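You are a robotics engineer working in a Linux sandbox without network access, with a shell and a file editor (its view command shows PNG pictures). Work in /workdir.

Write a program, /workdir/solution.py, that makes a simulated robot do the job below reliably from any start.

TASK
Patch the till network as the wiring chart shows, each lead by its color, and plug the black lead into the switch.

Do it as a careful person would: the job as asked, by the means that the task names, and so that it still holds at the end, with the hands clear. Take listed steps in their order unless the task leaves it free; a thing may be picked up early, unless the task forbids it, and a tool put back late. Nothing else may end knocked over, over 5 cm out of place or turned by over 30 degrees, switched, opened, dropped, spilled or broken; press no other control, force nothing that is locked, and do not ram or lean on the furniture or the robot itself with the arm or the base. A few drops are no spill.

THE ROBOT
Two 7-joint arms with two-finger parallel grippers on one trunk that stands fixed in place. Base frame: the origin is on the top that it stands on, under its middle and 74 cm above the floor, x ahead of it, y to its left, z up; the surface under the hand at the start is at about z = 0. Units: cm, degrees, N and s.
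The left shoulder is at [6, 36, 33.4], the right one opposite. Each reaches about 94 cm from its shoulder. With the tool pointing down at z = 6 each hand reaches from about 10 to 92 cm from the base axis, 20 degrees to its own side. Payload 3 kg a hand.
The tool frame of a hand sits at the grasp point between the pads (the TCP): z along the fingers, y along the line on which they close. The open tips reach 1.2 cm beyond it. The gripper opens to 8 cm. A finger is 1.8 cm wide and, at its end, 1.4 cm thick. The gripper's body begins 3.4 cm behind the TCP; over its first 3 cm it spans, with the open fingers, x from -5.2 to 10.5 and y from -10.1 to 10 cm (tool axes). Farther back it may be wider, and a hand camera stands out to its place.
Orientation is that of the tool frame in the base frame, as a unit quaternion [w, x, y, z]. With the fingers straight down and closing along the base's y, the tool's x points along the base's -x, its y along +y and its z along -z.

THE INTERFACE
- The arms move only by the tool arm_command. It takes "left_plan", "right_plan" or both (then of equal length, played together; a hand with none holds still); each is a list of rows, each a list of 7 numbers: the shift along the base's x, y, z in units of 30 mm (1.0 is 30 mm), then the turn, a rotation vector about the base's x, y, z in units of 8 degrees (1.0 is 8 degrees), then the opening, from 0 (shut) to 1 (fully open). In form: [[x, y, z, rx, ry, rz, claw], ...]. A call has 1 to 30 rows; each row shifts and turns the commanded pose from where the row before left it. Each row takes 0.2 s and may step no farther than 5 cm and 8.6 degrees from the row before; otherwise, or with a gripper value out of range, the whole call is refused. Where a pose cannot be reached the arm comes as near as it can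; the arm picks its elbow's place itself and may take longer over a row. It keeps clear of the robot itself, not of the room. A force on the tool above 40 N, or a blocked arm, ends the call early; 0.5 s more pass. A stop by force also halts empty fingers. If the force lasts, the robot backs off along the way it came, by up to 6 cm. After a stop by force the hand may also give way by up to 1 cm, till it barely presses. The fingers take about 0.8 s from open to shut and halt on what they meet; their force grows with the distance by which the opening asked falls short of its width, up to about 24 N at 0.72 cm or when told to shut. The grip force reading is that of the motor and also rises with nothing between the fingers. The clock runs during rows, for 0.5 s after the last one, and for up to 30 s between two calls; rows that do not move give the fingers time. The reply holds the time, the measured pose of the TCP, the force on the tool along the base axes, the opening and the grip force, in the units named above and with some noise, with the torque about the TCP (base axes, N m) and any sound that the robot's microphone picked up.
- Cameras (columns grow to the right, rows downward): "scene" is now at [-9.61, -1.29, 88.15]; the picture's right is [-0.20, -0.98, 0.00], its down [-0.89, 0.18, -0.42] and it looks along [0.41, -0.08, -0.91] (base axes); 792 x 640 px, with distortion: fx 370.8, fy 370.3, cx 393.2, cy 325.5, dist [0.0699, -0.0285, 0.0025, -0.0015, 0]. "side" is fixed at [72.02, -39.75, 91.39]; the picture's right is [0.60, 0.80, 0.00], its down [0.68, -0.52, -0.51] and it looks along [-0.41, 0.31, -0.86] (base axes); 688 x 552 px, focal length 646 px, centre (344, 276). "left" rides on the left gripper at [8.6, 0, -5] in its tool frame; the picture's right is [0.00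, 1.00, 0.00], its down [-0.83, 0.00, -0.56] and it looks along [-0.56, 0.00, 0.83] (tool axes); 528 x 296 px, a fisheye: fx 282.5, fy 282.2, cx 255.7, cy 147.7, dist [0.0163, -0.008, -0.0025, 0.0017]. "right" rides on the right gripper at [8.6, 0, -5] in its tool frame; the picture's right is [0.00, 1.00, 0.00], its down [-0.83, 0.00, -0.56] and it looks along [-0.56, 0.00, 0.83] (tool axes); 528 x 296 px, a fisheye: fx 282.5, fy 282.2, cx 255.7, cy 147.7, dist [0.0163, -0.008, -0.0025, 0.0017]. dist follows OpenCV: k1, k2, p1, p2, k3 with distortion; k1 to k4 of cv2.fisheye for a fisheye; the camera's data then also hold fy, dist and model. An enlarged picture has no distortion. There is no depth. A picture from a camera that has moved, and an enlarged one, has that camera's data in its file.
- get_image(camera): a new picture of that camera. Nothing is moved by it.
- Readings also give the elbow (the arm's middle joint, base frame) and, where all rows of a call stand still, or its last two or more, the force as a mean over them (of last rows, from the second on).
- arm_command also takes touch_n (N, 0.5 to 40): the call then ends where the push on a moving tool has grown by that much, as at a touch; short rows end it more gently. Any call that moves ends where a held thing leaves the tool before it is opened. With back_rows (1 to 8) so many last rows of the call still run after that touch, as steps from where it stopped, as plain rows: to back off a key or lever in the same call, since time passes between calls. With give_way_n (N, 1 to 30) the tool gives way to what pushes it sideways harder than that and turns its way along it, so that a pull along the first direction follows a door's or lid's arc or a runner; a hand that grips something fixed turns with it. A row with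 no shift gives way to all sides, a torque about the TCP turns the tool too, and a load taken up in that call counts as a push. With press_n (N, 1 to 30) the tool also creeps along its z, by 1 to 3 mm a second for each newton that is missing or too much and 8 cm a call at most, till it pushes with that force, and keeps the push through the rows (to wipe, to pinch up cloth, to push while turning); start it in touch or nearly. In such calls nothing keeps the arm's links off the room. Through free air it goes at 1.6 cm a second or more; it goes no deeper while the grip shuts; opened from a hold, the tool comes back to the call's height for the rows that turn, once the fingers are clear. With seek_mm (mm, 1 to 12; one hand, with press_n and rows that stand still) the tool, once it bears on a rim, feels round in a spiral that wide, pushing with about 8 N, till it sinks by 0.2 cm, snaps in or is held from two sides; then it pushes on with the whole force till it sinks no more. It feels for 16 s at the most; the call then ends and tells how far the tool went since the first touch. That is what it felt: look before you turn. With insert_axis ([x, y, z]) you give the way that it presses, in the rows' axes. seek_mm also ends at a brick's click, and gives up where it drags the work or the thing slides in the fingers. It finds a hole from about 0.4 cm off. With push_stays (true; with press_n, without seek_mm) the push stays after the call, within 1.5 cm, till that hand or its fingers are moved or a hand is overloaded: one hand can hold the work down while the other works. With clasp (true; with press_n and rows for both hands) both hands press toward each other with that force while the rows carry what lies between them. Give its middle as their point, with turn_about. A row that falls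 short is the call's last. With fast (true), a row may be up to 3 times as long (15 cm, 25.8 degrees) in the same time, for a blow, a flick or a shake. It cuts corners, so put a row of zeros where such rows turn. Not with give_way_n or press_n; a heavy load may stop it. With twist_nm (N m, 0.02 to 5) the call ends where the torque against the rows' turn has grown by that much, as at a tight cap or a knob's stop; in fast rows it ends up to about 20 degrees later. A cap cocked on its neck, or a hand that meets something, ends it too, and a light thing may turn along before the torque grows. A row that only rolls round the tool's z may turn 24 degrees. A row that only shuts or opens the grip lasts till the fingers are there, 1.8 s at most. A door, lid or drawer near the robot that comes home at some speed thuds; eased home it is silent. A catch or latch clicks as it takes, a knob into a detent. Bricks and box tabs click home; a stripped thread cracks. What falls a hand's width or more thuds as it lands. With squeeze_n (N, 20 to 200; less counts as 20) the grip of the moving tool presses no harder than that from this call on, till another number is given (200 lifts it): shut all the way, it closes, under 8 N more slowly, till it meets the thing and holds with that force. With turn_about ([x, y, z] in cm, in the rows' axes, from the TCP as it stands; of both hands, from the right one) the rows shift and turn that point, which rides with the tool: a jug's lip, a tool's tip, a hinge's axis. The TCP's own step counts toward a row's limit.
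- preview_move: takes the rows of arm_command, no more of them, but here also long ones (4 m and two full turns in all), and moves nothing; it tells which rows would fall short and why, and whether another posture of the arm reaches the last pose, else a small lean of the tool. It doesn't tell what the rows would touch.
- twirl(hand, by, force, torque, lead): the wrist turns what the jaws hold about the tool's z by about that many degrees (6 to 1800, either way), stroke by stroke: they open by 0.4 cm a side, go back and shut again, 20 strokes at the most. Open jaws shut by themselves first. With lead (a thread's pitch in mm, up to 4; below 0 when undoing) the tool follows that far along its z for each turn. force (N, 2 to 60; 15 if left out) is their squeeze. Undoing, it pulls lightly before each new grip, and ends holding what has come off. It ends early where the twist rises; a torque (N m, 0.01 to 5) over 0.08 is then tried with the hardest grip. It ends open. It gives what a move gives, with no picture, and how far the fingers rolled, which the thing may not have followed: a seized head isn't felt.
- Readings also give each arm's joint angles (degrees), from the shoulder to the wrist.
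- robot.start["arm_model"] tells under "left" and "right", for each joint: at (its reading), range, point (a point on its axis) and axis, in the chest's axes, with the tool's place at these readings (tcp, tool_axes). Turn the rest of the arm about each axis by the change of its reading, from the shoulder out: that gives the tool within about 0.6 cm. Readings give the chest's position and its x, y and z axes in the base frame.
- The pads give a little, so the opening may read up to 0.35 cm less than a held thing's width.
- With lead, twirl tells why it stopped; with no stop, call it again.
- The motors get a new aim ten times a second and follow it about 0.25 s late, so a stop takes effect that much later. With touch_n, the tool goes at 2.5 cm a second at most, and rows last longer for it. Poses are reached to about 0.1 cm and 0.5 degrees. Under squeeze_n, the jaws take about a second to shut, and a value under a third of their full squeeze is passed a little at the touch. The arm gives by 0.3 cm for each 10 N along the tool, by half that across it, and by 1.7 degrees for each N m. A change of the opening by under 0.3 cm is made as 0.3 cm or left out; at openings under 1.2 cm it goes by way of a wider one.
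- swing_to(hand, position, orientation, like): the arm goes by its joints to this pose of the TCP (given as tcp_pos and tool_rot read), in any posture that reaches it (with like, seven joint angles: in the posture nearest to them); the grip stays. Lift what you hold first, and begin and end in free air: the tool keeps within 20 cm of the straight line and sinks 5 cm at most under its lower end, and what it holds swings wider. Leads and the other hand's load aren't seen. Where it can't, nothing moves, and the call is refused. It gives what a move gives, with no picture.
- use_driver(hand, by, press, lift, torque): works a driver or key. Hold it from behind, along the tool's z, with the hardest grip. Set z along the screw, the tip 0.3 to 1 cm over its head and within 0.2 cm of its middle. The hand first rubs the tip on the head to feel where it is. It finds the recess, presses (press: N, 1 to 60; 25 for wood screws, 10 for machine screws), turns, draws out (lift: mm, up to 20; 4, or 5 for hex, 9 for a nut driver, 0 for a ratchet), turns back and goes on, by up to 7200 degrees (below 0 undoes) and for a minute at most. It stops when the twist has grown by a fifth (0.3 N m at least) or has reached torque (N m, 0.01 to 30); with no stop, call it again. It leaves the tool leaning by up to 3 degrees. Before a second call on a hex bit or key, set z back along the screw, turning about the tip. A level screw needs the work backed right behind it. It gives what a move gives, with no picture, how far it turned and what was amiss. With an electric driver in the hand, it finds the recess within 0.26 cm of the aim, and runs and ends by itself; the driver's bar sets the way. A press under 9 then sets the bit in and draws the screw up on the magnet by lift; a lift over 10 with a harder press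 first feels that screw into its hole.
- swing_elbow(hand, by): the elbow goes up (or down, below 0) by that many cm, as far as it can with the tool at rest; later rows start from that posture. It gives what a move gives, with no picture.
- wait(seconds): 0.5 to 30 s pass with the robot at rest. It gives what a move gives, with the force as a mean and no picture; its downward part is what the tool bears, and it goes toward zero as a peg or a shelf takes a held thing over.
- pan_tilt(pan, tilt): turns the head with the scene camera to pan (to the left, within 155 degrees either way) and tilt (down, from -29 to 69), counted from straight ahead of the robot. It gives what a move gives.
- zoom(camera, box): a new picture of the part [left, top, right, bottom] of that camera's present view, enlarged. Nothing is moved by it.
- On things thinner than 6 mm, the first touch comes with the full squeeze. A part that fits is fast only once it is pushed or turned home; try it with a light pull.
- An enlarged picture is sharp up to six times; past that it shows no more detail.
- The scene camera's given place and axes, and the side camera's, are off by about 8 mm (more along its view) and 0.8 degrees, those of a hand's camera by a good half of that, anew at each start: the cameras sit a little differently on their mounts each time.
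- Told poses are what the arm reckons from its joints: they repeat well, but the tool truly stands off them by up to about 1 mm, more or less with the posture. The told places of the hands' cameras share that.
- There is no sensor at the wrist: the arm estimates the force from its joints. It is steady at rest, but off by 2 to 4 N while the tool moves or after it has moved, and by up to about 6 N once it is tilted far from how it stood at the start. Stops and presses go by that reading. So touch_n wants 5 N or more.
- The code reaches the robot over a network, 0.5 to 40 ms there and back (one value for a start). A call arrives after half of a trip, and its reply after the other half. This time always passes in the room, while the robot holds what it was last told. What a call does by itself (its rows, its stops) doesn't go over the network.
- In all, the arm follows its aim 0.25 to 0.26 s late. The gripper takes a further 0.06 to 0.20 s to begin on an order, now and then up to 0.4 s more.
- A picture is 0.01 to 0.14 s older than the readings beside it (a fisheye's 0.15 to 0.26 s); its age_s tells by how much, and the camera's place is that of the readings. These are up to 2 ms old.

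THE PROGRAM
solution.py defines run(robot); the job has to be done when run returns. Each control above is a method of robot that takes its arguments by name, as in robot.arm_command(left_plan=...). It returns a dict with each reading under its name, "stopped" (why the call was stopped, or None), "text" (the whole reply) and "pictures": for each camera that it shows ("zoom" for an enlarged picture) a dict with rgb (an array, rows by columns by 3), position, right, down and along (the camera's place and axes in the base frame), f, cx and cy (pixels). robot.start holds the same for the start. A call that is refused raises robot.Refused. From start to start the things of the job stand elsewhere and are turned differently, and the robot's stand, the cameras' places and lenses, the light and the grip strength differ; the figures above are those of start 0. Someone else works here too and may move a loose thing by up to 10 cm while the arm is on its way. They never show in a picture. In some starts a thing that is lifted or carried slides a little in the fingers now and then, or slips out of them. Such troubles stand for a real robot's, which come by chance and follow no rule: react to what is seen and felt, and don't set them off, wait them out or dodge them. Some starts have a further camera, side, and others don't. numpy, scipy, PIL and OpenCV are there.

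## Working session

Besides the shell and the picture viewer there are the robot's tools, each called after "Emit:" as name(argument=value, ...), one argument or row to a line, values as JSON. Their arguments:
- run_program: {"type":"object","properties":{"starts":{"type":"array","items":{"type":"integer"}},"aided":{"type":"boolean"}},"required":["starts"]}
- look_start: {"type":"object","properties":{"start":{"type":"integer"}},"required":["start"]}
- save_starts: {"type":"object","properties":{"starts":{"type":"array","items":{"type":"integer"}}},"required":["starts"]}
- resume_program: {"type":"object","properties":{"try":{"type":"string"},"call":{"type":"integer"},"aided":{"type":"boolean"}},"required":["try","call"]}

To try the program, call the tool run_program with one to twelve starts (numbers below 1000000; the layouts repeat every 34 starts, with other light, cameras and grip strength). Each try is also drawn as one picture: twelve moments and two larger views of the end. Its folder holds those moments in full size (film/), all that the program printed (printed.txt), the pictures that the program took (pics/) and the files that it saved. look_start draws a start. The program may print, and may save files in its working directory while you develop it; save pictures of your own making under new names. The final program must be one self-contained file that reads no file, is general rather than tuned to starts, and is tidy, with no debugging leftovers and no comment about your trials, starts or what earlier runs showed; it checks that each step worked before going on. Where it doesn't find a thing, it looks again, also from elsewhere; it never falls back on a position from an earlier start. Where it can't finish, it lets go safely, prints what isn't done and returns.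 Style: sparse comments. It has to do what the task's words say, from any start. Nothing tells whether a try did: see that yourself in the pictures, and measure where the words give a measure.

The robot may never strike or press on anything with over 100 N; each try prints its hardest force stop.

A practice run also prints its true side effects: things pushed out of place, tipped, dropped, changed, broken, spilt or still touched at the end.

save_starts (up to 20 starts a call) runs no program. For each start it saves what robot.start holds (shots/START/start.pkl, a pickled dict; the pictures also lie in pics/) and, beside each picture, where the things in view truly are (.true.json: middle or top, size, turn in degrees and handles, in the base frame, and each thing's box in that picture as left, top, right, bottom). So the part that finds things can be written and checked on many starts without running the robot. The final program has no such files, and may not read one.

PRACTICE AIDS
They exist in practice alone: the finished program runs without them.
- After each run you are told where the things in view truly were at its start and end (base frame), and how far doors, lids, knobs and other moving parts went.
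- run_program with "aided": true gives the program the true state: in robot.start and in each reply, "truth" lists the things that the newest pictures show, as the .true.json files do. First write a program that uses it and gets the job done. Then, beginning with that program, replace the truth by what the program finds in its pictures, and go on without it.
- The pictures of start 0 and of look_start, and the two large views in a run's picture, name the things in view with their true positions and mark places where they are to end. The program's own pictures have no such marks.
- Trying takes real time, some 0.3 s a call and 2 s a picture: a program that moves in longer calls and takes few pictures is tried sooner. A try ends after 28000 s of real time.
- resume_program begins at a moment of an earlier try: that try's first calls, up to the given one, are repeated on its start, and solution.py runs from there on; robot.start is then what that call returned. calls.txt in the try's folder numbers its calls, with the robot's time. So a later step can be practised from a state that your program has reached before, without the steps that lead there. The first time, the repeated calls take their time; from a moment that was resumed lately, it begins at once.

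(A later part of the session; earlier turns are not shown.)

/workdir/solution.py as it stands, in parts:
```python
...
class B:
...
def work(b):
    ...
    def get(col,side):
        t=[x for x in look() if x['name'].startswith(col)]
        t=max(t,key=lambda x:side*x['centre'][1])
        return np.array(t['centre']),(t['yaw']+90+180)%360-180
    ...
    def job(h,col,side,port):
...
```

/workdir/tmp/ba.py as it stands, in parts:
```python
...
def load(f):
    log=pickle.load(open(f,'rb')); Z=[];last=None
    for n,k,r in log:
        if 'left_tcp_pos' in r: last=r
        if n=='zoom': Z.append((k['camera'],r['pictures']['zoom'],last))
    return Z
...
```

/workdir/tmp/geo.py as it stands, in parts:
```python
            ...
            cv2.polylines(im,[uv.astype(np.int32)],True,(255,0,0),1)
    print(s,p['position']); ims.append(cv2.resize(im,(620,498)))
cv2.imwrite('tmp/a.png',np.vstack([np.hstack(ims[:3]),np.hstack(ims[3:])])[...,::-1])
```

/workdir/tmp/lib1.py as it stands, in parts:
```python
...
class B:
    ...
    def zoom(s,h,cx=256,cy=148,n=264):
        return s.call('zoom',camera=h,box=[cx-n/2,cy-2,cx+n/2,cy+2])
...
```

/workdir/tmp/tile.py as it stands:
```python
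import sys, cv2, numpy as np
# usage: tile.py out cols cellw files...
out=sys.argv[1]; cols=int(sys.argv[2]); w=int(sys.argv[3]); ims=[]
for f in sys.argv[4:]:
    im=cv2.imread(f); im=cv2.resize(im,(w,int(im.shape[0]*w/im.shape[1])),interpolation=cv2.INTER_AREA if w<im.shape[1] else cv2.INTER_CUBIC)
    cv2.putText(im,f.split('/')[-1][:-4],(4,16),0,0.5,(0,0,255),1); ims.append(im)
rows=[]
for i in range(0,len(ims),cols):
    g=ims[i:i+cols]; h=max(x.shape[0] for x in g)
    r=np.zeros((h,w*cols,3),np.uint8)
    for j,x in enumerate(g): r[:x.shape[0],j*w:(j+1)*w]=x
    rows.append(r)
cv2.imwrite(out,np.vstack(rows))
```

```bash
mkdir -p /workdir/src && cd /workdir/src && cat > p1_base.py <<'E'
"""Patches the till network as its wiring chart shows, then plugs the black lead into the switch.

Poses are [x, y, z, yaw, pitch, roll] in cm and degrees. Unless named otherwise they are in the
board's frame: origin on the bench under the TILL port, x into the boxes, y to the left, z up.
A plug's frame sits where its nose leaves its body, x along the nose. A hand's frame sits at the
TCP, x away from its camera, z up its fingers.
"""
from dataclasses import dataclass

import cv2
import numpy as np
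from numpy.linalg import inv, norm
from scipy import ndimage as ndi
from scipy.optimize import least_squares
from scipy.spatial import cKDTree
from scipy.spatial.transform import Rotation

PATCH_COLOURS = ('yellow', 'green', 'red')
COLOURS = PATCH_COLOURS + ('black',)
PORT_NAMES = ('TILL', 'PRINTER', 'CAMERA', 'SPARE', 'PORT 1', 'PORT 2', 'PORT 3', 'PORT 4', 'POWER')
PORTS = np.array([[0.0, -y, 3.4] for y in (0, 4.4, 8.8, 13.2, 24.4, 28.6, 32.8, 37.0, 42.8)])
OUTLETS, SWITCH, POWER = range(0, 4), range(4, 9), 8
BOX_TOP, BOX_DEPTH, SWITCH_WIDTH, SWITCH_MIDDLE = 6.0, 8.9, 23.9, -33.65
CHART_FOOT, CHART_SLOPE = 12.6, 55.0

# Hand camera zooms: middle row and width, in pixels of the plain picture.
WIDE, NEAR, HELD = (148, 400), (148, 290), (240, 150)
PARK_REACH, PARK_AZIMUTH, TRAVEL_Z = 38.0, 42.0, 36.0
FLIP = np.diag([-1.0, 1.0, -1.0])


class Trouble(Exception):
    """A step did not work."""


# ---------------------------------------------------------------- geometry

def wrap(angle):
    return (angle + 180.0) % 360.0 - 180.0


def heading(angle):
    angle = np.radians(angle)
    return np.stack([np.cos(angle), np.sin(angle)], -1)


def bearing(v):
    return np.degrees(np.arctan2(v[..., 1], v[..., 0]))


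def pose(x=0.0, y=0.0, z=0.0, yaw=0.0, pitch=0.0, roll=0.0):
    return np.array([x, y, z, yaw, pitch, roll], float)


def frame(v):
    T = np.eye(4)
    T[:3, :3] = Rotation.from_euler('ZYX', [v[3], -v[4], v[5]], degrees=True).as_matrix()
    T[:3, 3] = v[:3]
    return T


def coords(T, near_yaw=0.0):
    yaw, dip, roll = Rotation.from_matrix(T[:3, :3]).as_euler('ZYX', degrees=True)
    return np.r_[T[:3, 3], near_yaw + wrap(yaw - near_yaw), -dip, roll]


def apply(T, points):
    return np.asarray(points) @ T[:3, :3].T + T[:3, 3]


def grid(xs, ys, zs):
    return np.stack(np.meshgrid(xs, ys, zs, indexing='ij'), -1).astype(float)


def sub_peak(values):
    i = int(np.clip(np.argmax(values), 1, len(values) - 2))
    bend = values[i - 1] - 2 * values[i] + values[i + 1]
    return i + (np.clip(0.5 * (values[i - 1] - values[i + 1]) / bend, -1, 1) if bend < 0 else 0)


# ---------------------------------------------------------------- pictures

@dataclass
class View:
    rgb: np.ndarray
    f: float
    centre: np.ndarray
    T: np.ndarray

    @classmethod
    def of(cls, picture):
        T = np.eye(4)
        u, _, v = np.linalg.svd(np.array([picture['right'], picture['down'], picture['along']], float).T)
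        T[:3, :3], T[:3, 3] = u @ v, picture['position']
        return cls(picture['rgb'], picture['f'], np.array([picture['cx'], picture['cy']]), T)

    def placed(self, T):
        return View(self.rgb, self.f, self.centre, T)

    def project(self, points):
        local = (points - self.T[:3, 3]) @ self.T[:3, :3]
        return self.f * local[..., :2] / np.maximum(local[..., 2:], 1e-3) + self.centre

    def scale(self, point):
        """Pixels per cm at that point."""
        return self.f / ((point - self.T[:3, 3]) @ self.T[:3, 2])

    def shows(self, pixels, margin=2):
        return np.all((pixels > margin) & (pixels < np.array(self.rgb.shape[1::-1]) - 1 - margin), -1)

    def sample(self, points):
        """The picture at a 2-D grid of points, and where it has them in view."""
        pixels = np.clip(self.project(points), -9, 9999).astype(np.float32)
        image = cv2.remap(self.rgb, pixels[..., 0], pixels[..., 1], cv2.INTER_LINEAR,
                          borderMode=cv2.BORDER_REPLICATE)
        return image, self.shows(pixels)


def tint(rgb, colour):
    """Positive where the picture has that colour."""
    smooth = cv2.GaussianBlur(rgb.astype(np.float32), (0, 0), 0.8)
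    log = np.log(smooth + 8)
    warm, gold = log[..., 0] - log[..., 1], log[..., 1] - log[..., 2]
    if colour == 'red':
        return np.minimum(warm - 0.42, warm - gold - 0.25)
    if colour == 'green':
        return np.minimum(-warm - 0.15, gold + 0.02)
    if colour == 'yellow':
        return np.minimum(gold - 1.5 * warm - 0.33, 2 * (warm + 0.1))
    if colour == 'blue':
        return np.minimum(-warm - gold - 0.3, -gold - 0.1)
    wood = (warm + gold > 0.15) & (warm + gold < 0.7)
    level = np.median(log[..., 0][wood]) if wood.any() else np.log(160)
    return np.minimum(level - 0.5 - log[..., 0], 0.25 - np.abs(warm + gold))


def blobs(mask):
    """The mask's connected parts as arrays of (row, column), largest first."""
    labels, _ = ndi.label(mask, np.ones((3, 3)))
    parts = [np.argwhere(labels[box] == n + 1) + [box[0].start, box[1].start]
             for n, box in enumerate(ndi.find_objects(labels))]
    return sorted(parts, key=len, reverse=True)


def find_board(view, around, reach, cell):
    """The board's pose in the view's frame, from the outline of the blue switch's top."""
    steps = np.arange(-reach, reach, cell)
    points = grid(around[0] + steps, around[1] + steps, [BOX_TOP])[:, :, 0]
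    image, seen = view.sample(points)
    gap = np.ones((int(1.2 / cell) | 1,) * 2, np.uint8)
    mask = cv2.morphologyEx(((tint(image, 'blue') > 0) & seen).astype(np.uint8), cv2.MORPH_CLOSE, gap)
    found = []
    for part in blobs(cv2.morphologyEx(mask, cv2.MORPH_OPEN, gap))[:6]:
        xy = points[part[:, 0], part[:, 1], :2]
        middle, size, angle = cv2.minAreaRect(xy.astype(np.float32))
        if not (21 < max(size) < 29 and 7.5 < min(size) < 15 and len(xy) * cell ** 2 > 0.7 * np.prod(size)):
            continue
        yaw = angle + (90 if size[0] > size[1] else 0)
        if heading(yaw) @ (middle - view.T[:2, 3]) < 0:
            yaw += 180
        ahead, left = heading(yaw), heading(yaw + 90)
        # The front and end faces are blue too, so only the back strip of the top is measured.
        back = np.percentile(xy @ ahead, 99) + 0.1
        ends = np.percentile((xy @ left)[xy @ ahead > back - 1.5], [1, 99])
        camera = view.T[:2, 3] @ left
        side = (ends.mean() if ends[0] < camera < ends[1] else
                ends[0] + SWITCH_WIDTH / 2 - 0.2 if camera > ends[1] else ends[1] - SWITCH_WIDTH / 2 + 0.2)
        origin = (back - BOX_DEPTH) * ahead + (side - SWITCH_MIDDLE) * left
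        found.append((norm(middle - view.T[:2, 3]), pose(*origin, 0, wrap(yaw))))
    return min(found, key=lambda item: item[0])[1] if found else None


def find_port(view, place, search, is_round):
    """Where the port's dark opening shows on the face, within `search` cm of `place`."""
    cell, run = 0.02, (9 if is_round else 35)
    half_w, half_h = (16, 16) if is_round else (32, 23)
    spare = int(search / cell) + 8
    ys, zs = (-cell * np.arange(-n - spare, n + spare + 1) for n in (half_w, half_h))
    image, _ = view.sample(place + grid([0], ys, zs)[0].transpose(1, 0, 2))
    grey = np.log(image.mean(2) + 10)
    across = ndi.uniform_filter1d(ndi.gaussian_filter(grey, 1.5, order=(0, 1)), run, 0)
    down = ndi.uniform_filter1d(ndi.gaussian_filter(grey, 1.5, order=(1, 0)), run, 1)
    sides = [np.roll(ndi.maximum_filter1d(sign * edge, 5, axis), -sign * half, axis)
             for edge, axis, half in ((across, 1, half_w), (down, 0, half_h)) for sign in (-1, 1)]
    score = ndi.gaussian_filter(np.min(sides, 0), 1.5)[half_h + 6:-half_h - 6, half_w + 6:-half_w - 6]
    if score.max() < 0.02:
        return None
    i, j = np.add(np.unravel_index(score.argmax(), score.shape), (half_h + 6, half_w + 6))

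    def middle(line, at, half):
        return np.mean([at + sign * half - 5 + sub_peak(sign * line[at + sign * half - 5:at + sign * half + 6])
                        for sign in (-1, 1)])

    found = place + [0, ys[0] - cell * middle(across[i], j, half_w), zs[0] - cell * middle(down[:, j], i, half_h)]
    return found if view.shows(view.project(found), 0.7 * view.scale(found)) else None


def read_chart(view):
    """Follows each coloured line of the chart's drawing to the two squares that it joins."""
    cell = 0.08
    up, across = np.arange(36, 8, -cell), np.arange(25, -65, -cell)
    run, rise = heading(CHART_SLOPE)
    points = np.stack(np.broadcast_arrays(CHART_FOOT + run * up[:, None], across, rise * up[:, None]), -1)
    image, seen = view.sample(points)
    panels = [p for p in blobs((tint(image, 'blue') > 0) & seen)[:4] if 12 < np.ptp(p[:, 1]) * cell < 20]
    if not panels:
        return None
    panel = panels[0]
    top, bottom, width = panel[:, 0].min(), panel[:, 0].max(), np.ptp(panel[:, 1])
    first, last = max(int(panel[:, 1].min() - 1.15 * width), 0), panel[:, 1].max()
    drawing = image[top:int(bottom + 0.4 * width), first:last]
    tips = {}
    for colour in PATCH_COLOURS:
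        line = [p for p in blobs(tint(drawing, colour) > 0) if len(p) > 60]
        if not line:
            return None
        line = np.concatenate(line)
        outlet_side = line[:, 1] < panel[:, 1].min() - first
        if outlet_side.all() or not outlet_side.any():
            return None
        tips[colour] = [p[p[:, 0] <= p[:, 0].min() + 3].mean(0) for p in (line[outlet_side], line[~outlet_side])]
    rows, columns = np.concatenate(list(tips.values())).T
    every = np.arange(drawing.shape[1])
    level = np.polyval(np.polyfit(columns, rows, 1), every) - 0.022 * width
    profile = ndi.map_coordinates(drawing[..., 2].astype(float), [level, every], order=1)
    dark = profile < 0.7 * np.median(image[panel[:, 0], panel[:, 1], 2])
    squares = np.array(sorted(p[:, 1].mean() for p in blobs(dark[None]) if len(p) > 0.05 * width))
    if len(squares) != len(PORTS):
        return None
    wiring = {colour: [int(np.abs(squares - tip[1]).argmin()) for tip in ends] for colour, ends in tips.items()}
    used = sum(wiring.values(), [])
    fits = np.abs(squares[used] - columns).max() < 0.04 * width and len(set(used) - {POWER}) == len(used)
    return wiring if fits and all(a in OUTLETS and b in SWITCH for a, b in wiring.values()) else None
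E
cat > p3_arm.py <<'E'


# ---------------------------------------------------------------- arms

class Arm:
    """One arm with its camera, driven in the board's frame."""

    def __init__(self, job, name):
        self.job, self.name = job, name
        self.side = 1 if name == 'left' else -1
        self.shoulder = np.array(job.robot.start['chest position']) + [6.0, 36.0 * self.side, 0.0]
        self.mount = np.zeros(6)
        self.opening = self.reading('gripper_width')
        self.goal = self.measured(0.0)

    def reading(self, key):
        return np.array(self.job.reply[f'{self.name}_{key}'], float)

    def measured(self, near_yaw):
        T = np.eye(4)
        T[:3, :3] = Rotation.from_quat(np.roll(self.reading('tool_rot'), -1)).as_matrix() @ FLIP
        T[:3, 3] = self.reading('tcp_pos')
        return coords(T, near_yaw)

    def to_base(self, v):
        return np.r_[apply(frame(self.job.board), v[:3]), v[3] + self.job.board[3], v[4:]]

    def to_board(self, v):
        return np.r_[apply(inv(frame(self.job.board)), v[:3]), v[3] - self.job.board[3], v[4:]]

    @property
    def aim(self):
        return self.to_board(self.goal)

    @property
    def at(self):
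        return self.to_board(self.measured(self.goal[3]))

    @property
    def force(self):
        return self.reading('contact_force') @ frame(self.job.board)[:3, :3]

    def strain(self, v):
        """Below 1 where the arm takes this pose with ease; the yaw counts with its winding."""
        v = self.to_base(v)
        up = frame(v)[:3, 2]
        flange = v[:3] + 20.7 * up - self.shoulder
        radial = flange - (flange @ up) * up
        stretch = norm(flange - 8.8 * radial / norm(radial))
        twist = self.side * (bearing(flange) - v[3]) - 45.0
        return max(abs(stretch - 45.5) / 25.0, abs(twist) / 157.0)

    def rows(self, path, step):
        rows, last = [], self.goal
        for v in map(self.to_base, path):
            count = int(max(1, np.ceil(norm(v[:3] - last[:3]) / step), np.ceil(np.abs(v - last)[3:].sum() / 8.2)))
            frames = [frame(last + (v - last) * k / count) for k in range(count + 1)]
            for a, b in zip(frames, frames[1:]):
                turn = Rotation.from_matrix(b[:3, :3] @ a[:3, :3].T).as_rotvec(degrees=True)
                rows.append(np.r_[(b - a)[:3, 3] / 3.0, turn / 8.0, self.opening / 8.0].tolist())
            last = v
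        return rows

    def can(self, path):
        """Whether the robot says that it can follow the whole path from here."""
        rows = np.array(self.rows(path, 4.5))
        merged = []
        for group in np.array_split(rows, min(len(rows), 30)):
            turn = Rotation.identity()
            for row in group:
                turn = Rotation.from_rotvec(8.0 * row[3:6], degrees=True) * turn
            merged.append(np.r_[group[:, :3].sum(0), turn.as_rotvec(degrees=True) / 8.0, group[-1, 6]].tolist())
        try:
            return 'fall short' not in self.job.robot.preview_move(**{f'{self.name}_plan': merged})['text']
        except self.job.robot.Refused:
            return False

    def move(self, *path, opening=None, step=4.5, rest=0, **options):
        """Follows the path; returns why it was cut short, or None."""
        if opening is not None:
            self.opening = opening
        rows = self.rows(path, step) if path else []
        rows += [[0.0] * 6 + [float(self.opening) / 8.0]] * max(rest, not path)
        for first in range(0, len(rows), 30):
            reply = self.job.robot.arm_command(**{f'{self.name}_plan': rows[first:first + 30]}, **options)
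            self.job.reply = reply
            last = first + 30 >= len(rows)
            if reply['stopped'] or 'press_n' in options:
                self.goal = self.measured(self.wound_yaw())
                return reply['stopped']
            if last and path:
                self.goal = self.to_base(path[-1])
        return None

    def wound_yaw(self):
        """The hand's yaw with its winding, roughly, from the wrist's last joint."""
        azimuth = bearing(self.reading('tcp_pos') - self.shoulder)
        return azimuth - 45.0 * self.side + self.reading('joint angles')[6] - 45.0 * -self.side

    def go(self, *path, **options):
        stopped = self.move(*path, **options)
        if stopped or (path and norm((self.at - path[-1])[:3]) > 1.0):
            raise Trouble(f'the {self.name} arm did not arrive ({stopped or "out of reach"})')

    def route(self, target, height=TRAVEL_Z):
        """Up, round the arm's own base at that height, and down to the target."""
        ends = [self.goal.copy(), self.to_base(target)]
        path = [np.r_[ends[0][:2], max(height, ends[0][2]), ends[0][3:]]]
        polar = np.array([[bearing(v[:2] - self.shoulder[:2]), norm(v[:2] - self.shoulder[:2]), *v[2:]] for v in ends])
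        polar[:, 2] = np.maximum(polar[:, 2], height)
        for share in np.linspace(0, 1, 2 + int(abs(polar[1, 0] - polar[0, 0]) / 30))[1:]:
            azimuth, radius, *rest = polar[0] + share * (polar[1] - polar[0])
            path.append(np.r_[self.shoulder[:2] + radius * heading(azimuth), rest])
        return [self.to_board(v) for v in path] + [target]

    def park(self):
        azimuth = PARK_AZIMUTH * self.side
        spot = self.to_board(pose(*(self.shoulder[:2] + PARK_REACH * heading(azimuth)), TRAVEL_Z + 2, azimuth))
        if norm(self.aim - spot) > 0.5:
            self.go(*self.route(spot))

    def picture(self, zoom):
        """A zoomed picture as the robot tells it, in the base frame."""
        row, width = zoom
        box = [256 - width / 2, row - 2, 256 + width / 2, row + 2]
        return View.of(self.job.robot.zoom(camera=self.name, box=box)['pictures']['zoom'])

    def look(self, zoom):
        view = self.picture(zoom)
        return view.placed(inv(frame(self.job.board)) @ view.T @ frame(self.mount))
E
cd /workdir; python3 - <<'E'
import pickle,numpy as np,sys
sys.path.insert(0,'tmp')
from scipy.spatial.transform import Rotation as Rot
for f in ('runs/007_start0/log.pkl',):
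    for n,k,r in pickle.load(open(f,'rb'))[::3]:
        if n=='arm_command':
            h='left' if 'left_plan' in k else 'right'; s=1 if h=='left' else -1
            R=Rot.from_quat(np.roll(r[h+'_tool_rot'],-1)).as_matrix()@np.diag([-1,1,-1]); yaw=np.degrees(np.arctan2(R[1,0],R[0,0]))
            p=np.array(r[h+'_tcp_pos'])-[6,36*s,0]; az=np.degrees(np.arctan2(p[1],p[0]))
            print(h,round(yaw),round(az),round(yaw-az),np.round(r[h+'_joint angles']))
st=pickle.load(open('shots/0/start.pkl','rb'))
print(st.keys()); print(st['chest position'])
for h in ('left','right'): print([ (j['range']) for j in st['arm_model'][h]['joints']] if 'joints' in st['arm_model'][h] else st['arm_model'][h])
E
```

```text
left -84 -62 -22 [ 55.  40.   6. 113. -38.  27.  10.]
left -84 -75 -9 [ 66.  27.   9. 130. -40.  27.  26.]
left -84 -75 -9 [ 62.  20.  13. 132. -35.  31.  21.]
left -80 -67 -13 [ 50.  39.  15. 117. -22.  27.   2.]
right 0 66 -66 [ 35.  49.  33. 103. -47.  40.  96.]
right 102 79 23 [ 44.  39.  31. 124. -45.  28.   8.]
right 0 63 -63 [ 47.  34.  16. 116. -16.  32.  74.]
right 0 60 -59 [ 45.  39.  14. 111. -17.  33.  70.]
right 0 59 -59 [ 45.  39.  14. 110. -16.  33.  70.]
right 0 59 -59 [ 44.  40.  14. 109. -16.  34.  69.]
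right 0 48 -48 [ 29. -10.  19. 134.   4.  55.  46.]
left -40 -48 8 [ 50.  -9.  -2. 134.  -0.  55.   8.]
left -80 -72 -8 [ 65.  40.   6. 113.  -9.  28.  -2.]
left 0 -60 60 [ 67.  36.  -7. 115.   9.  30.  54.]
left 0 -59 59 [ 66.  37.  -7. 113.   9.  30.  53.]
left 0 -58 58 [ 65.  37.  -7. 112.   9.  31.  52.]
left 0 -58 58 [ 66.  37.  -8. 112.   8.  31.  52.]
left 0 -58 58 [ 66.  37.  -8. 112.   8.  30.  53.]
left 30 37 -7 [ 22. -54. -46. 142. -35.  83.  26.]
dict_keys(['stopped', 'text', 'time_s', 'left_tcp_pos', 'left_tool_rot', 'left_contact_force', 'left_torque', 'left_gripper_width', 'left_grasp_force', 'left_joint angles', 'left_elbow', 'right_tcp_pos', 'right_tool_rot', 'right_contact_force', 'right_torque', 'right_gripper_width', 'right_grasp_force', 'right_joint angles', 'right_elbow', 'chest position', 'chest axes', 'head pan, tilt', 'pictures', 'arm_model'])
[-0.01, -0.0, 33.4]
{'at': [26.88, 5.17, 3.59, 114.18, -0.38, 60.68, 30.65], 'range': [[-164.0, 164.0], [-99.0, 99.0], [-164.0, 164.0], [6.0, 174.0], [-164.0, 164.0], [-33.0, 179.0], [-209.0, 119.0]], 'point': [[6.0, 36.0, 0.0], [6.0, 36.0, 0.0], [8.54, 34.71, 31.47], [15.62, 30.54, 30.73], [47.93, 11.47, 19.1], [47.93, 11.47, 19.1], [55.5, 6.99, 8.4]], 'axis': [[0.0, 0.0, -1.0], [0.4522, 0.8919, 0.0], [-0.0804, 0.0408, -0.9959], [0.5069, 0.862, -0.0056], [-0.75, 0.4443, 0.4901], [0.5097, 0.8603, 0.0002], [0.0002, -0.0003, 1.0]], 'slides': [False, False, False, False, False, False, False], 'tcp': [55.49, 6.99, -1.6], 'tool_axes': [[-1.0, 0.0, 0.0002], [0.0, 1.0, 0.0003], [-0.0002, 0.0003, -1.0]]}
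{'at': [-17.61, -13.51, 1.21, 140.71, 0.32, 52.77, -16.69], 'range': [[-164.0, 164.0], [-99.0, 99.0], [-164.0, 164.0], [6.0, 174.0], [-164.0, 164.0], [-33.0, 179.0], [-209.0, 119.0]], 'point': [[6.0, -36.0, 0.0], [6.0, -36.0, 0.0], [-1.04, -33.77, 30.73], [6.66, -36.03, 32.66], [40.76, -46.17, 16.01], [40.76, -46.17, 16.01], [49.19, -48.69, 5.31]], 'axis': [[0.0, 0.0, 1.0], [0.3025, 0.9531, 0.0], [-0.2227, 0.0707, 0.9723], [0.2829, 0.9591, -0.0049], [0.7631, -0.2282, -0.6046], [0.2862, 0.9582, -0.0004], [0.0003, -0.0005, -1.0]], 'slides': [False, False, False, False, False, False, False], 'tcp': [49.2, -48.7, -4.69], 'tool_axes': [[-1.0, -0.001, -0.0003], [-0.001, 1.0, -0.0005], [0.0003, -0.0005, -1.0]]}
```

```bash
cd /workdir/src && python3 - <<'E'
s=open('p3_arm.py').read()
s=s.replace("""        azimuth = bearing(self.reading('tcp_pos') - self.shoulder)
        return azimuth - 45.0 * self.side + self.reading('joint angles')[6] - 45.0 * -self.side
""","""        return bearing(self.reading('tcp_pos') - self.shoulder) + self.side * self.reading('joint angles')[6]
""")
s=s.replace("self.goal = self.measured(0.0)","self.goal = self.measured(self.wound_yaw())")
open('p3_arm.py','w').write(s)
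E
cat > p4_setup.py <<'E'


# ---------------------------------------------------------------- the job

class Job:
    def __init__(self, robot):
        self.robot, self.reply = robot, robot.start
        self.board = pose()
        self.ports = PORTS.copy()
        self.arms = [Arm(self, 'left'), Arm(self, 'right')]
        self.scene = None
        self.scene_fix = np.eye(4)
        self.wiring = None

    def park(self):
        for arm in self.arms:
            arm.park()

    def scene_zoom(self, corners):
        """The scene camera's zoom on the given points, in the board's frame."""
        pixels = self.scene.placed(self.scene_fix @ self.scene.T).project(corners)
        size = np.array(self.scene.rgb.shape[1::-1])
        box = np.r_[np.clip(pixels.min(0), 0, size - 20), np.clip(pixels.max(0), 20, size)]
        view = View.of(self.robot.zoom(camera='scene', box=box.round().tolist())['pictures']['zoom'])
        return view.placed(self.scene_fix @ view.T)

    def locate_board(self):
        for pan, tilt in ((0, 62), (35, 55), (-35, 55), (0, 45), (70, 55), (-70, 55)):
            self.reply = self.robot.pan_tilt(pan=pan, tilt=tilt)
            self.scene = View.of(self.robot.get_image(camera='scene')['pictures']['scene'])
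            board = find_board(self.scene, (30, 0), 75, 0.3)
            if board is None:
                continue
            self.scene_fix = inv(frame(board))
            view = self.scene_zoom(grid([-5, 14], [-15, -52], [BOX_TOP]).reshape(-1, 3))
            shift = find_board(view, (4, SWITCH_MIDDLE), 20, 0.08)
            if shift is not None:
                self.board = coords(frame(board) @ frame(shift))
                self.scene_fix = inv(frame(self.board))
                return
        raise Trouble('the switch was not found')

    def read_wiring(self):
        for left, right in ((15, -50), (25, -20), (-5, -65)):
            self.wiring = read_chart(self.scene_zoom(grid([22], [left, right], [8, 27]).reshape(-1, 3)))
            if self.wiring:
                self.wiring['black'] = [POWER]
                return
        raise Trouble('the wiring chart could not be read')

    def calibrate(self):
        """Finds the ports and how each hand's camera sits, from several views of the ports."""
        def stations(y):
            return [pose(-4, y, 13, 0, 10), pose(-4.5, y + 4.5, 11, -30, 12),
                    pose(-4.5, y - 4.5, 11, 30, 12), pose(-3.2, y, 8, 0, 8)]

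        def effort(arm, y):
            return max(0.8, *map(arm.strain, stations(y)))

        left, right = self.arms
        middles = (-6.6, -30.7)
        rows = min(((a, b) for a in middles for b in middles),
                   key=lambda r: effort(left, r[0]) + effort(right, r[1]) + 0.2 * (r[0] == r[1]))
        views = []
        for arm, y in sorted(zip(self.arms, rows), key=lambda item: item[1]):
            if not views:
                self.find_switch_from_above(arm)
            for n, station in enumerate(stations(y)):
                arm.go(*(arm.route(station, arm.aim[2]) if n == 0 else [station]), opening=8.0, rest=2)
                views.append((arm, arm.picture(NEAR)))
            self.adjust(views)
            arm.park()

    def find_switch_from_above(self, arm):
        for x, y, z in ((-5, SWITCH_MIDDLE, 23), (-5, SWITCH_MIDDLE + 5, 30), (-8, SWITCH_MIDDLE - 5, 30)):
            arm.move(*arm.route(pose(x, y, z)), opening=8.0, rest=2)
            shift = find_board(arm.look(WIDE), (4, SWITCH_MIDDLE), 20, 0.08)
            if shift is not None:
                self.board = coords(frame(self.board) @ frame(shift))
                return
        raise Trouble('the hand camera does not see the switch')

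    def adjust(self, views):
        """Fits the board's pose, the switch's place on it and the cameras' mounts to the ports seen."""
        def unpack(x):
            ports = PORTS.copy()
            ports[SWITCH] += x[4:7]
            mounts = {arm: x[7 + 6 * n:13 + 6 * n] for n, arm in enumerate(self.arms)}
            return start + pose(*x[:4]), ports, mounts, x[19:].reshape(-1, 3)

        def placed(x):
            board, ports, mounts, slips = unpack(x)
            to_board = inv(frame(board))
            return ports, [view.placed(frame(pose(*slip)) @ to_board @ view.T @ frame(mounts[arm]))
                           for (arm, view), slip in zip(views, slips)]

        def misfit(x):
            ports, cameras = placed(x)
            return np.concatenate([(cameras[n].project(ports[k]) - pixel) / cameras[n].scale(ports[k])
                                   for n, k, pixel in seen])

        def cost(x):
            error = misfit(x) / 0.012
            return np.r_[error / (1 + (error / 3) ** 2) ** 0.25, x / spread]

        start = self.board.copy()
        spread = np.r_[2, 2, 0.05, 3, 0.15, 0.3, 0.05, [0.6] * 12, [0.05] * 3 * len(views)]
        x = np.r_[np.zeros(7), self.arms[0].mount, self.arms[1].mount, np.zeros(3 * len(views))]
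        for search in (1.5, 0.6, 0.2):
            ports, cameras = placed(x)
            seen = []
            for n, camera in enumerate(cameras):
                for k in np.flatnonzero(camera.shows(camera.project(ports), 20)):
                    found = find_port(camera, ports[k], search, k == POWER)
                    if found is not None:
                        seen.append((n, k, camera.project(found)))
            if not seen:
                raise Trouble('no port was seen')
            x = least_squares(cost, x, x_scale=spread).x
        good = norm(misfit(x).reshape(-1, 2), axis=1) < 0.06
        if len({n for (n, _, _), ok in zip(seen, good) if ok}) < len(views) - 1:
            raise Trouble('the views of the ports do not agree')
        self.board, self.ports, mounts, _ = unpack(x)
        for arm in self.arms:
            arm.mount = mounts[arm]
        DBG('adjust', len(seen), good.sum(), np.abs(misfit(x)).mean(), self.board, x[4:7], x[7:19], np.abs(x[19:]).max())
E
cat > dbg.py <<'E'


import pickle as _pickle, time as _time
np.set_printoptions(precision=2, suppress=True, linewidth=200)
class _Proxy:
    def __init__(s, r): s._r = r; s.start = r.start; s.Refused = r.Refused; s.log = [('start', {}, r.start)]; s.t = 0
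    def __getattr__(s, n):
        def f(**k):
            try: r = getattr(s._r, n)(**k)
            except s.Refused as e:
                s.log.append((n, k, str(e))); print('   REFUSED', n, e); raise
            s.log.append((n, k, r)); s.t = r.get('time_s', s.t)
            if r.get('stopped') or 'heard' in r.get('text', ''): print('   #', len(s.log) - 1, r.get('stopped'), [l for l in r['text'].split('\n') if 'heard' in l or 'sank' in l or 'felt' in l])
            return r
        return f
_P = [None]
def DBG(*a): print(f'[{len(_P[0].log)-1} {_P[0].t:.0f}s]' if _P[0] else '', *[np.round(x, 3) if isinstance(x, (float, np.floating)) else x for x in a])
def TRUTH(job, colour=None):
    for n, k, r in _P[0].log[::-1]:
        if isinstance(r, dict) and r.get('truth'):
            t = r['truth']; t = t['things'] if isinstance(t, dict) else t
            out = []
            for x in t:
                if 'plug' in x['name'] and (colour is None or x['name'].startswith(colour)):
                    yaw = x['yaw'] + 90; c = np.array(x['centre'], float); c[:2] += (0.7 if 'black' in x['name'] else 0.6) * heading(yaw)
                    out.append((x['name'].split()[0], np.r_[apply(inv(frame(job.board)), c), wrap(yaw - job.board[3]), 90 - x['tilt']]))
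            return out
    return []
_run = run
def run(robot):
    p = _P[0] = _Proxy(robot); t = _time.time(); c = _time.process_time()
    try: _run(p)
    finally:
        if not getattr(robot, 'replay', False): _pickle.dump(p.log, open('log.pkl', 'wb'))
        print('real', round(_time.time() - t), 'cpu', round(_time.process_time() - c), 'calls', len(p.log))
E
cat > x1.py <<'E'

def run(robot):
    job = Job(robot)
    job.park(); job.locate_board(); DBG('scene board', job.board)
    job.read_wiring(); DBG(job.wiring)
    job.scene_zoom(grid([-38, 10], [22, -68], [0]).reshape(-1, 3))
    job.calibrate()
    job.scene_zoom(grid([-38, 10], [22, -68], [0]).reshape(-1, 3))
    DBG(TRUTH(job))
E
cat > ../build.sh <<'E'
#!/bin/bash
# build.sh out parts...
out=$1; shift; cd /workdir/src; cat "$@" > /workdir/$out
E
chmod +x ../build.sh; cd ..; ./build.sh solution.py p1_base.py p3_arm.py p4_setup.py x1.py dbg.py
python3 - <<'E'
import pickle,numpy as np,json
from solution import *
for s in range(34):
    st=pickle.load(open(f'shots/{s}/start.pkl','rb'))
    v=View.of(st['pictures']['scene']); b=find_board(v,(30,0),75,0.3); print(s,b)
j=json.load(open('runs/003_start0/pics/001_zoom.json')); j['rgb']=cv2.imread('runs/003_start0/pics/001_zoom.png')[...,::-1]
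v=View.of(j); print(read_chart(v.placed(inv(frame(pose(39.4,17.1)))@v.T)))
E
```

```text
0 [36.76 15.99  0.    2.12  0.    0.  ]
1 [40.4 22.   0.   0.   0.   0. ]
2 [37.7  16.84  0.    0.    0.    0.  ]
3 [37.21 25.96  0.    0.94  0.    0.  ]
4 [34.4 30.8  0.   0.   0.   0. ]
5 [40.1  25.94  0.    0.    0.    0.  ]
6 [39.67 28.26  0.    0.92  0.    0.  ]
7 [23.4   6.46  0.   45.    0.    0.  ]
8 [39.3  56.82  0.    1.12  0.    0.  ]
9 [34.51 26.44  0.    1.08  0.    0.  ]
10 [38.   27.25  0.    0.    0.    0.  ]
11 [40.4  26.45  0.    0.    0.    0.  ]
12 [40.1 28.7  0.   0.   0.   0. ]
13 [40.4  26.82  0.    0.    0.    0.  ]
14 [41.   25.25  0.    0.    0.    0.  ]
15 [38.9  27.72  0.    0.    0.    0.  ]
16 [41.3  37.48  0.    0.    0.    0.  ]
17 [39.5 18.4  0.   0.   0.   0. ]
18 [39.5  38.73  0.    0.    0.    0.  ]
19 [39.8  17.69  0.    0.    0.    0.  ]
20 [38.81 26.69  0.    1.36  0.    0.  ]
21 [35.3 22.6  0.   0.   0.   0. ]
22 [40.1  27.05  0.    0.    0.    0.  ]
23 [41.   27.27  0.    0.    0.    0.  ]
24 [38.6  27.09  0.    0.    0.    0.  ]
25 [38.6  27.95  0.    0.    0.    0.  ]
26 [38.4  26.59  0.    1.79  0.    0.  ]
27 [32.   36.35  0.    0.    0.    0.  ]
28 [40.4  27.23  0.    0.    0.    0.  ]
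29 [39.92 23.04  0.    1.06  0.    0.  ]
30 [40.1 31.4  0.   0.   0.   0. ]
31 [39.8  28.25  0.    0.    0.    0.  ]
32 [42.5  28.28  0.    0.    0.    0.  ]
33 [40.8  20.92  0.    0.95  0.    0.  ]
{'yellow': [0, 6], 'green': [1, 4], 'red': [2, 7]}
```

Emit:
run_program(
  starts=[7,8,27,11],
  aided=true,
)

```text
start 7: the program crashed; ended at 0 s after 1 calls; force stops 0; side effects: none; picture: runs/008_start7/film.png
truly, at the start (base frame, cm): yellow patch lead middle [32.3, -29.1, 0.3]; yellow plug middle [17.5, -10.4, 0.7], turned 38.0 degrees; yellow plug middle [47.2, -47.9, 0.7], turned -141.0 degrees; green patch lead middle [24.1, -23.3, 0.4]; green plug middle [7.0, -6.6, 0.7], turned 44.0 degrees; green plug middle [42.1, -39.0, 0.7], turned -125.0 degrees; red patch lead middle [30.4, -11.0, 0.3]; red plug middle [11.8, 4.0, 0.7], turned 51.0 degrees; red plug middle [49.0, -26.0, 0.7], turned -129.0 degrees; black power lead middle [54.0, -40.0, 0.6]; black plug middle [52.6, -32.1, 0.7], turned -30.0 degrees; wiring chart middle [56.3, 3.0, 13.3], turned -43.0 degrees
truly, at the end (base frame, cm): yellow patch lead middle [32.3, -29.1, 0.3]; yellow plug middle [17.5, -10.4, 0.7], turned 38.0 degrees; yellow plug middle [47.2, -47.9, 0.7], turned -141.0 degrees; green patch lead middle [24.1, -23.3, 0.4]; green plug middle [7.0, -6.6, 0.7], turned 44.0 degrees; green plug middle [42.1, -39.0, 0.7], turned -125.0 degrees; red patch lead middle [30.4, -11.0, 0.3]; red plug middle [11.8, 4.0, 0.7], turned 51.0 degrees; red plug middle [49.0, -26.0, 0.7], turned -129.0 degrees; black power lead middle [54.0, -40.0, 0.6]; black plug middle [52.6, -32.1, 0.7], turned -30.0 degrees; wiring chart middle [56.3, 3.0, 13.3], turned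 -43.0 degrees
   REFUSED arm_command 1.00125 is not a number from 0 to 1
real 0 cpu 0 calls 2
Traceback (most recent call last):
  File "solution.py", line 529, in run
    try: _run(p)
         ~~~~^^^
  File "solution.py", line 492, in run
    job.park(); job.locate_board(); DBG('scene board', job.board)
    ~~~~~~~~^^
  File "solution.py", line 379, in park
    arm.park()
    ~~~~~~~~^^
  File "solution.py", line 352, in park
    self.go(*self.route(spot))
    ~~~~~~~^^^^^^^^^^^^^^^^^^^
  File "solution.py", line 333, in go
    stopped = self.move(*path, **options)
  File "solution.py", line 318, in move
    reply = self.job.robot.arm_command(**{f'{self.name}_plan': rows[first:first + 30]}, **options)
  File "solution.py", line 506, in f
    try: r = getattr(s._r, n)(**k)
             ~~~~~~~~~~~~~~~~^^^^^
Refused: 1.00125 is not a number from 0 to 1

start 8: the program crashed; ended at 9 s after 8 calls; force stops 0; side effects: none; picture: runs/008_start8/film.png
truly, at the start (base frame, cm): yellow patch lead middle [18.7, 30.4, 0.3]; yellow plug middle [19.1, 54.3, 0.7], turned -1.0 degrees; yellow plug middle [18.2, 6.5, 0.7], turned 179.0 degrees; green patch lead middle [21.1, 36.9, 0.3]; green plug middle [20.3, 60.8, 0.7], turned 2.0 degrees; green plug middle [21.7, 13.0, 0.7], turned -178.0 degrees; red patch lead middle [35.1, 44.1, 0.3]; red plug middle [32.9, 67.9, 0.7], turned 5.0 degrees; red plug middle [37.4, 20.3, 0.7], turned -175.0 degrees; black power lead middle [30.8, -0.4, 0.6]; black plug middle [34.7, 3.8, 0.7], turned -71.0 degrees; wiring chart middle [61.6, 30.8, 13.3], turned -89.0 degrees; faucet lever middle [38.6, -10.2, 0.8], turned 0.0 degrees; chrome spout nut middle [43.6, -18.0, 0.6], turned -90.0 degrees; line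 laser power switch middle [98.4, -1.0, 44.4], turned to -0.0 degrees (shut 0.0, open 50.0); red valve cartridge middle [35.8, -18.0, 2.7], turned -70.0 degrees
truly, at the end (base frame, cm): yellow patch lead middle [18.7, 30.4, 0.3]; yellow plug middle [19.1, 54.3, 0.7], turned -1.0 degrees; yellow plug middle [18.2, 6.5, 0.7], turned 179.0 degrees; green patch lead middle [21.1, 36.9, 0.3]; green plug middle [20.3, 60.8, 0.7], turned 2.0 degrees; green plug middle [21.7, 13.0, 0.7], turned -178.0 degrees; red patch lead middle [35.1, 44.1, 0.3]; red plug middle [32.9, 67.9, 0.7], turned 5.0 degrees; red plug middle [37.4, 20.3, 0.7], turned -175.0 degrees; black power lead middle [30.8, -0.4, 0.6]; black plug middle [34.7, 3.8, 0.7], turned -71.0 degrees; blue valve cartridge middle [35.8, -70.5, 2.7], turned -120.0 degrees; swing spout middle [24.5, -47.8, 3.5], turned 0.0 degrees; chrome valve cover middle [43.6, -78.0, 1.6], turned -90.0 degrees; faucet leaflet middle [60.4, -48.0, 13.3], turned -90.0 degrees; faucet lever middle [38.6, -85.8, 0.8], turned 0.0 degrees
truly, parts that move: line laser power switch turns from 0 (shut) to 50 (open) degrees: -0 at the start, -0 to -0 on the way, -0 at the end
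[5 9s] scene board [39.65 57.08  0.    0.25 -0.    0.  ]
real 12 cpu 0 calls 9
Traceback (most recent call last):
  File "solution.py", line 529, in run
    try: _run(p)
         ~~~~^^^
  File "solution.py", line 493, in run
    job.read_wiring(); DBG(job.wiring)
    ~~~~~~~~~~~~~~~^^
  File "solution.py", line 411, in read_wiring
    raise Trouble('the wiring chart could not be read')
<run_path>.Trouble: the wiring chart could not be read

start 27: the program crashed; ended at 22 s after 17 calls; force stops 0; side effects: none; picture: runs/008_start27/film.png
truly, at the start (base frame, cm): yellow patch lead middle [29.9, 27.3, 0.5]; yellow plug middle [28.8, 51.2, 0.7], turned 0.0 degrees; yellow plug middle [32.0, 3.5, 0.7], turned -176.0 degrees; green patch lead middle [23.6, 27.8, 0.3]; green plug middle [23.2, 51.7, 0.7], turned 1.0 degrees; green plug middle [23.8, 3.9, 0.7], turned -179.0 degrees; red patch lead middle [29.4, 20.2, 0.4]; red plug middle [30.8, 44.0, 0.7], turned -5.0 degrees; red plug middle [29.5, -3.7, 0.7], turned -178.0 degrees; black power lead middle [25.1, -16.4, 0.6]; black plug middle [30.0, -9.6, 0.7], turned -73.0 degrees; wiring chart middle [56.7, 13.5, 13.3], turned -90.0 degrees
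truly, at the end (base frame, cm): yellow patch lead middle [29.9, 27.3, 0.5]; yellow plug middle [28.8, 51.2, 0.7], turned 0.0 degrees; yellow plug middle [32.0, 3.5, 0.7], turned -176.0 degrees; green patch lead middle [23.6, 27.8, 0.3]; green plug middle [23.2, 51.7, 0.7], turned 1.0 degrees; green plug middle [23.8, 3.9, 0.7], turned -179.0 degrees; red patch lead middle [29.4, 20.2, 0.4]; red plug middle [30.8, 44.0, 0.7], turned -5.0 degrees; red plug middle [29.5, -3.7, 0.7], turned -178.0 degrees; black power lead middle [25.1, -16.4, 0.6]; black plug middle [30.0, -9.6, 0.7], turned -73.0 degrees; wiring chart middle [56.7, 13.5, 13.3], turned -90.0 degrees; faucet leaflet middle [55.4, -68.0, 13.3], turned -90.0 degrees; faucet lever middle [33.6, -30.2, 0.8], turned 0.0 degrees; swing spout middle [19.5, -67.8, 3.5], turned 0.0 degrees; chrome valve cover middle [38.6, -45.5, 1.6], turned -90.0 degrees
[5 8s] scene board [32.   36.76  0.    0.   -0.    0.  ]
[6 8s] {'yellow': [0, 6], 'green': [1, 4], 'red': [2, 7], 'black': [8]}
real 23 cpu 1 calls 18
Traceback (most recent call last):
  File "solution.py", line 529, in run
    try: _run(p)
         ~~~~^^^
  File "solution.py", line 495, in run
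    job.calibrate()
    ~~~~~~~~~~~~~^^
  File "solution.py", line 433, in calibrate
    self.adjust(views)
    ~~~~~~~~~~~^^^^^^^
  File "solution.py", line 480, in adjust
    raise Trouble('no port was seen')
<run_path>.Trouble: no port was seen

start 11: the program crashed; ended at 0 s after 1 calls; force stops 0; side effects: none; picture: runs/008_start11/film.png
truly, at the start (base frame, cm): yellow patch lead middle [25.6, 8.4, 0.3]; yellow plug middle [25.6, 32.3, 0.7], turned 0.0 degrees; yellow plug middle [25.6, -15.5, 0.7], turned 180.0 degrees; green patch lead middle [20.0, -5.1, 0.3]; green plug middle [22.4, 18.7, 0.7], turned -6.0 degrees; green plug middle [17.5, -28.9, 0.7], turned 174.0 degrees; red patch lead middle [38.0, 4.2, 0.3]; red plug middle [37.3, 28.0, 0.7], turned 2.0 degrees; red plug middle [38.7, -19.7, 0.7], turned -178.0 degrees; black power lead middle [29.8, -30.7, 0.6]; black plug middle [31.7, -26.0, 0.7], turned -68.0 degrees; wiring chart middle [61.7, 0.5, 13.3], turned -89.0 degrees; faucet lever middle [38.6, -40.2, 0.8], turned 0.0 degrees; chrome spout nut middle [43.6, -48.0, 0.6], turned -90.0 degrees
truly, at the end (base frame, cm): yellow patch lead middle [25.6, 8.4, 0.3]; yellow plug middle [25.6, 32.3, 0.7], turned 0.0 degrees; yellow plug middle [25.6, -15.5, 0.7], turned 180.0 degrees; green patch lead middle [20.0, -5.1, 0.3]; green plug middle [22.4, 18.7, 0.7], turned -6.0 degrees; green plug middle [17.5, -28.9, 0.7], turned 174.0 degrees; red patch lead middle [38.0, 4.2, 0.3]; red plug middle [37.3, 28.0, 0.7], turned 2.0 degrees; red plug middle [38.7, -19.7, 0.7], turned -178.0 degrees; black power lead middle [29.8, -30.7, 0.6]; black plug middle [31.7, -26.0, 0.7], turned -68.0 degrees; wiring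 chart middle [61.7, 0.5, 13.3], turned -89.0 degrees; faucet lever middle [38.6, -40.2, 0.8], turned 0.0 degrees; chrome spout nut middle [43.6, -48.0, 0.6], turned -90.0 degrees
   REFUSED arm_command 1.00125 is not a number from 0 to 1
real 0 cpu 0 calls 2
Traceback (most recent call last):
  File "solution.py", line 529, in run
    try: _run(p)
         ~~~~^^^
  File "solution.py", line 492, in run
    job.park(); job.locate_board(); DBG('scene board', job.board)
    ~~~~~~~~^^
  File "solution.py", line 379, in park
    arm.park()
    ~~~~~~~~^^
  File "solution.py", line 352, in park
    self.go(*self.route(spot))
    ~~~~~~~^^^^^^^^^^^^^^^^^^^
  File "solution.py", line 333, in go
    stopped = self.move(*path, **options)
  File "solution.py", line 318, in move
    reply = self.job.robot.arm_command(**{f'{self.name}_plan': rows[first:first + 30]}, **options)
  File "solution.py", line 506, in f
    try: r = getattr(s._r, n)(**k)
             ~~~~~~~~~~~~~~~~^^^^^
Refused: 1.00125 is not a number from 0 to 1
```

```bash
cd /workdir; python3 tmp/tile.py tmp/a.png 4 480 runs/008_start8/pics/00[4-8]_*.png runs/008_start27/pics/00[5-9]_*.png runs/008_start27/pics/01*.png
```

```text
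(no output)
```

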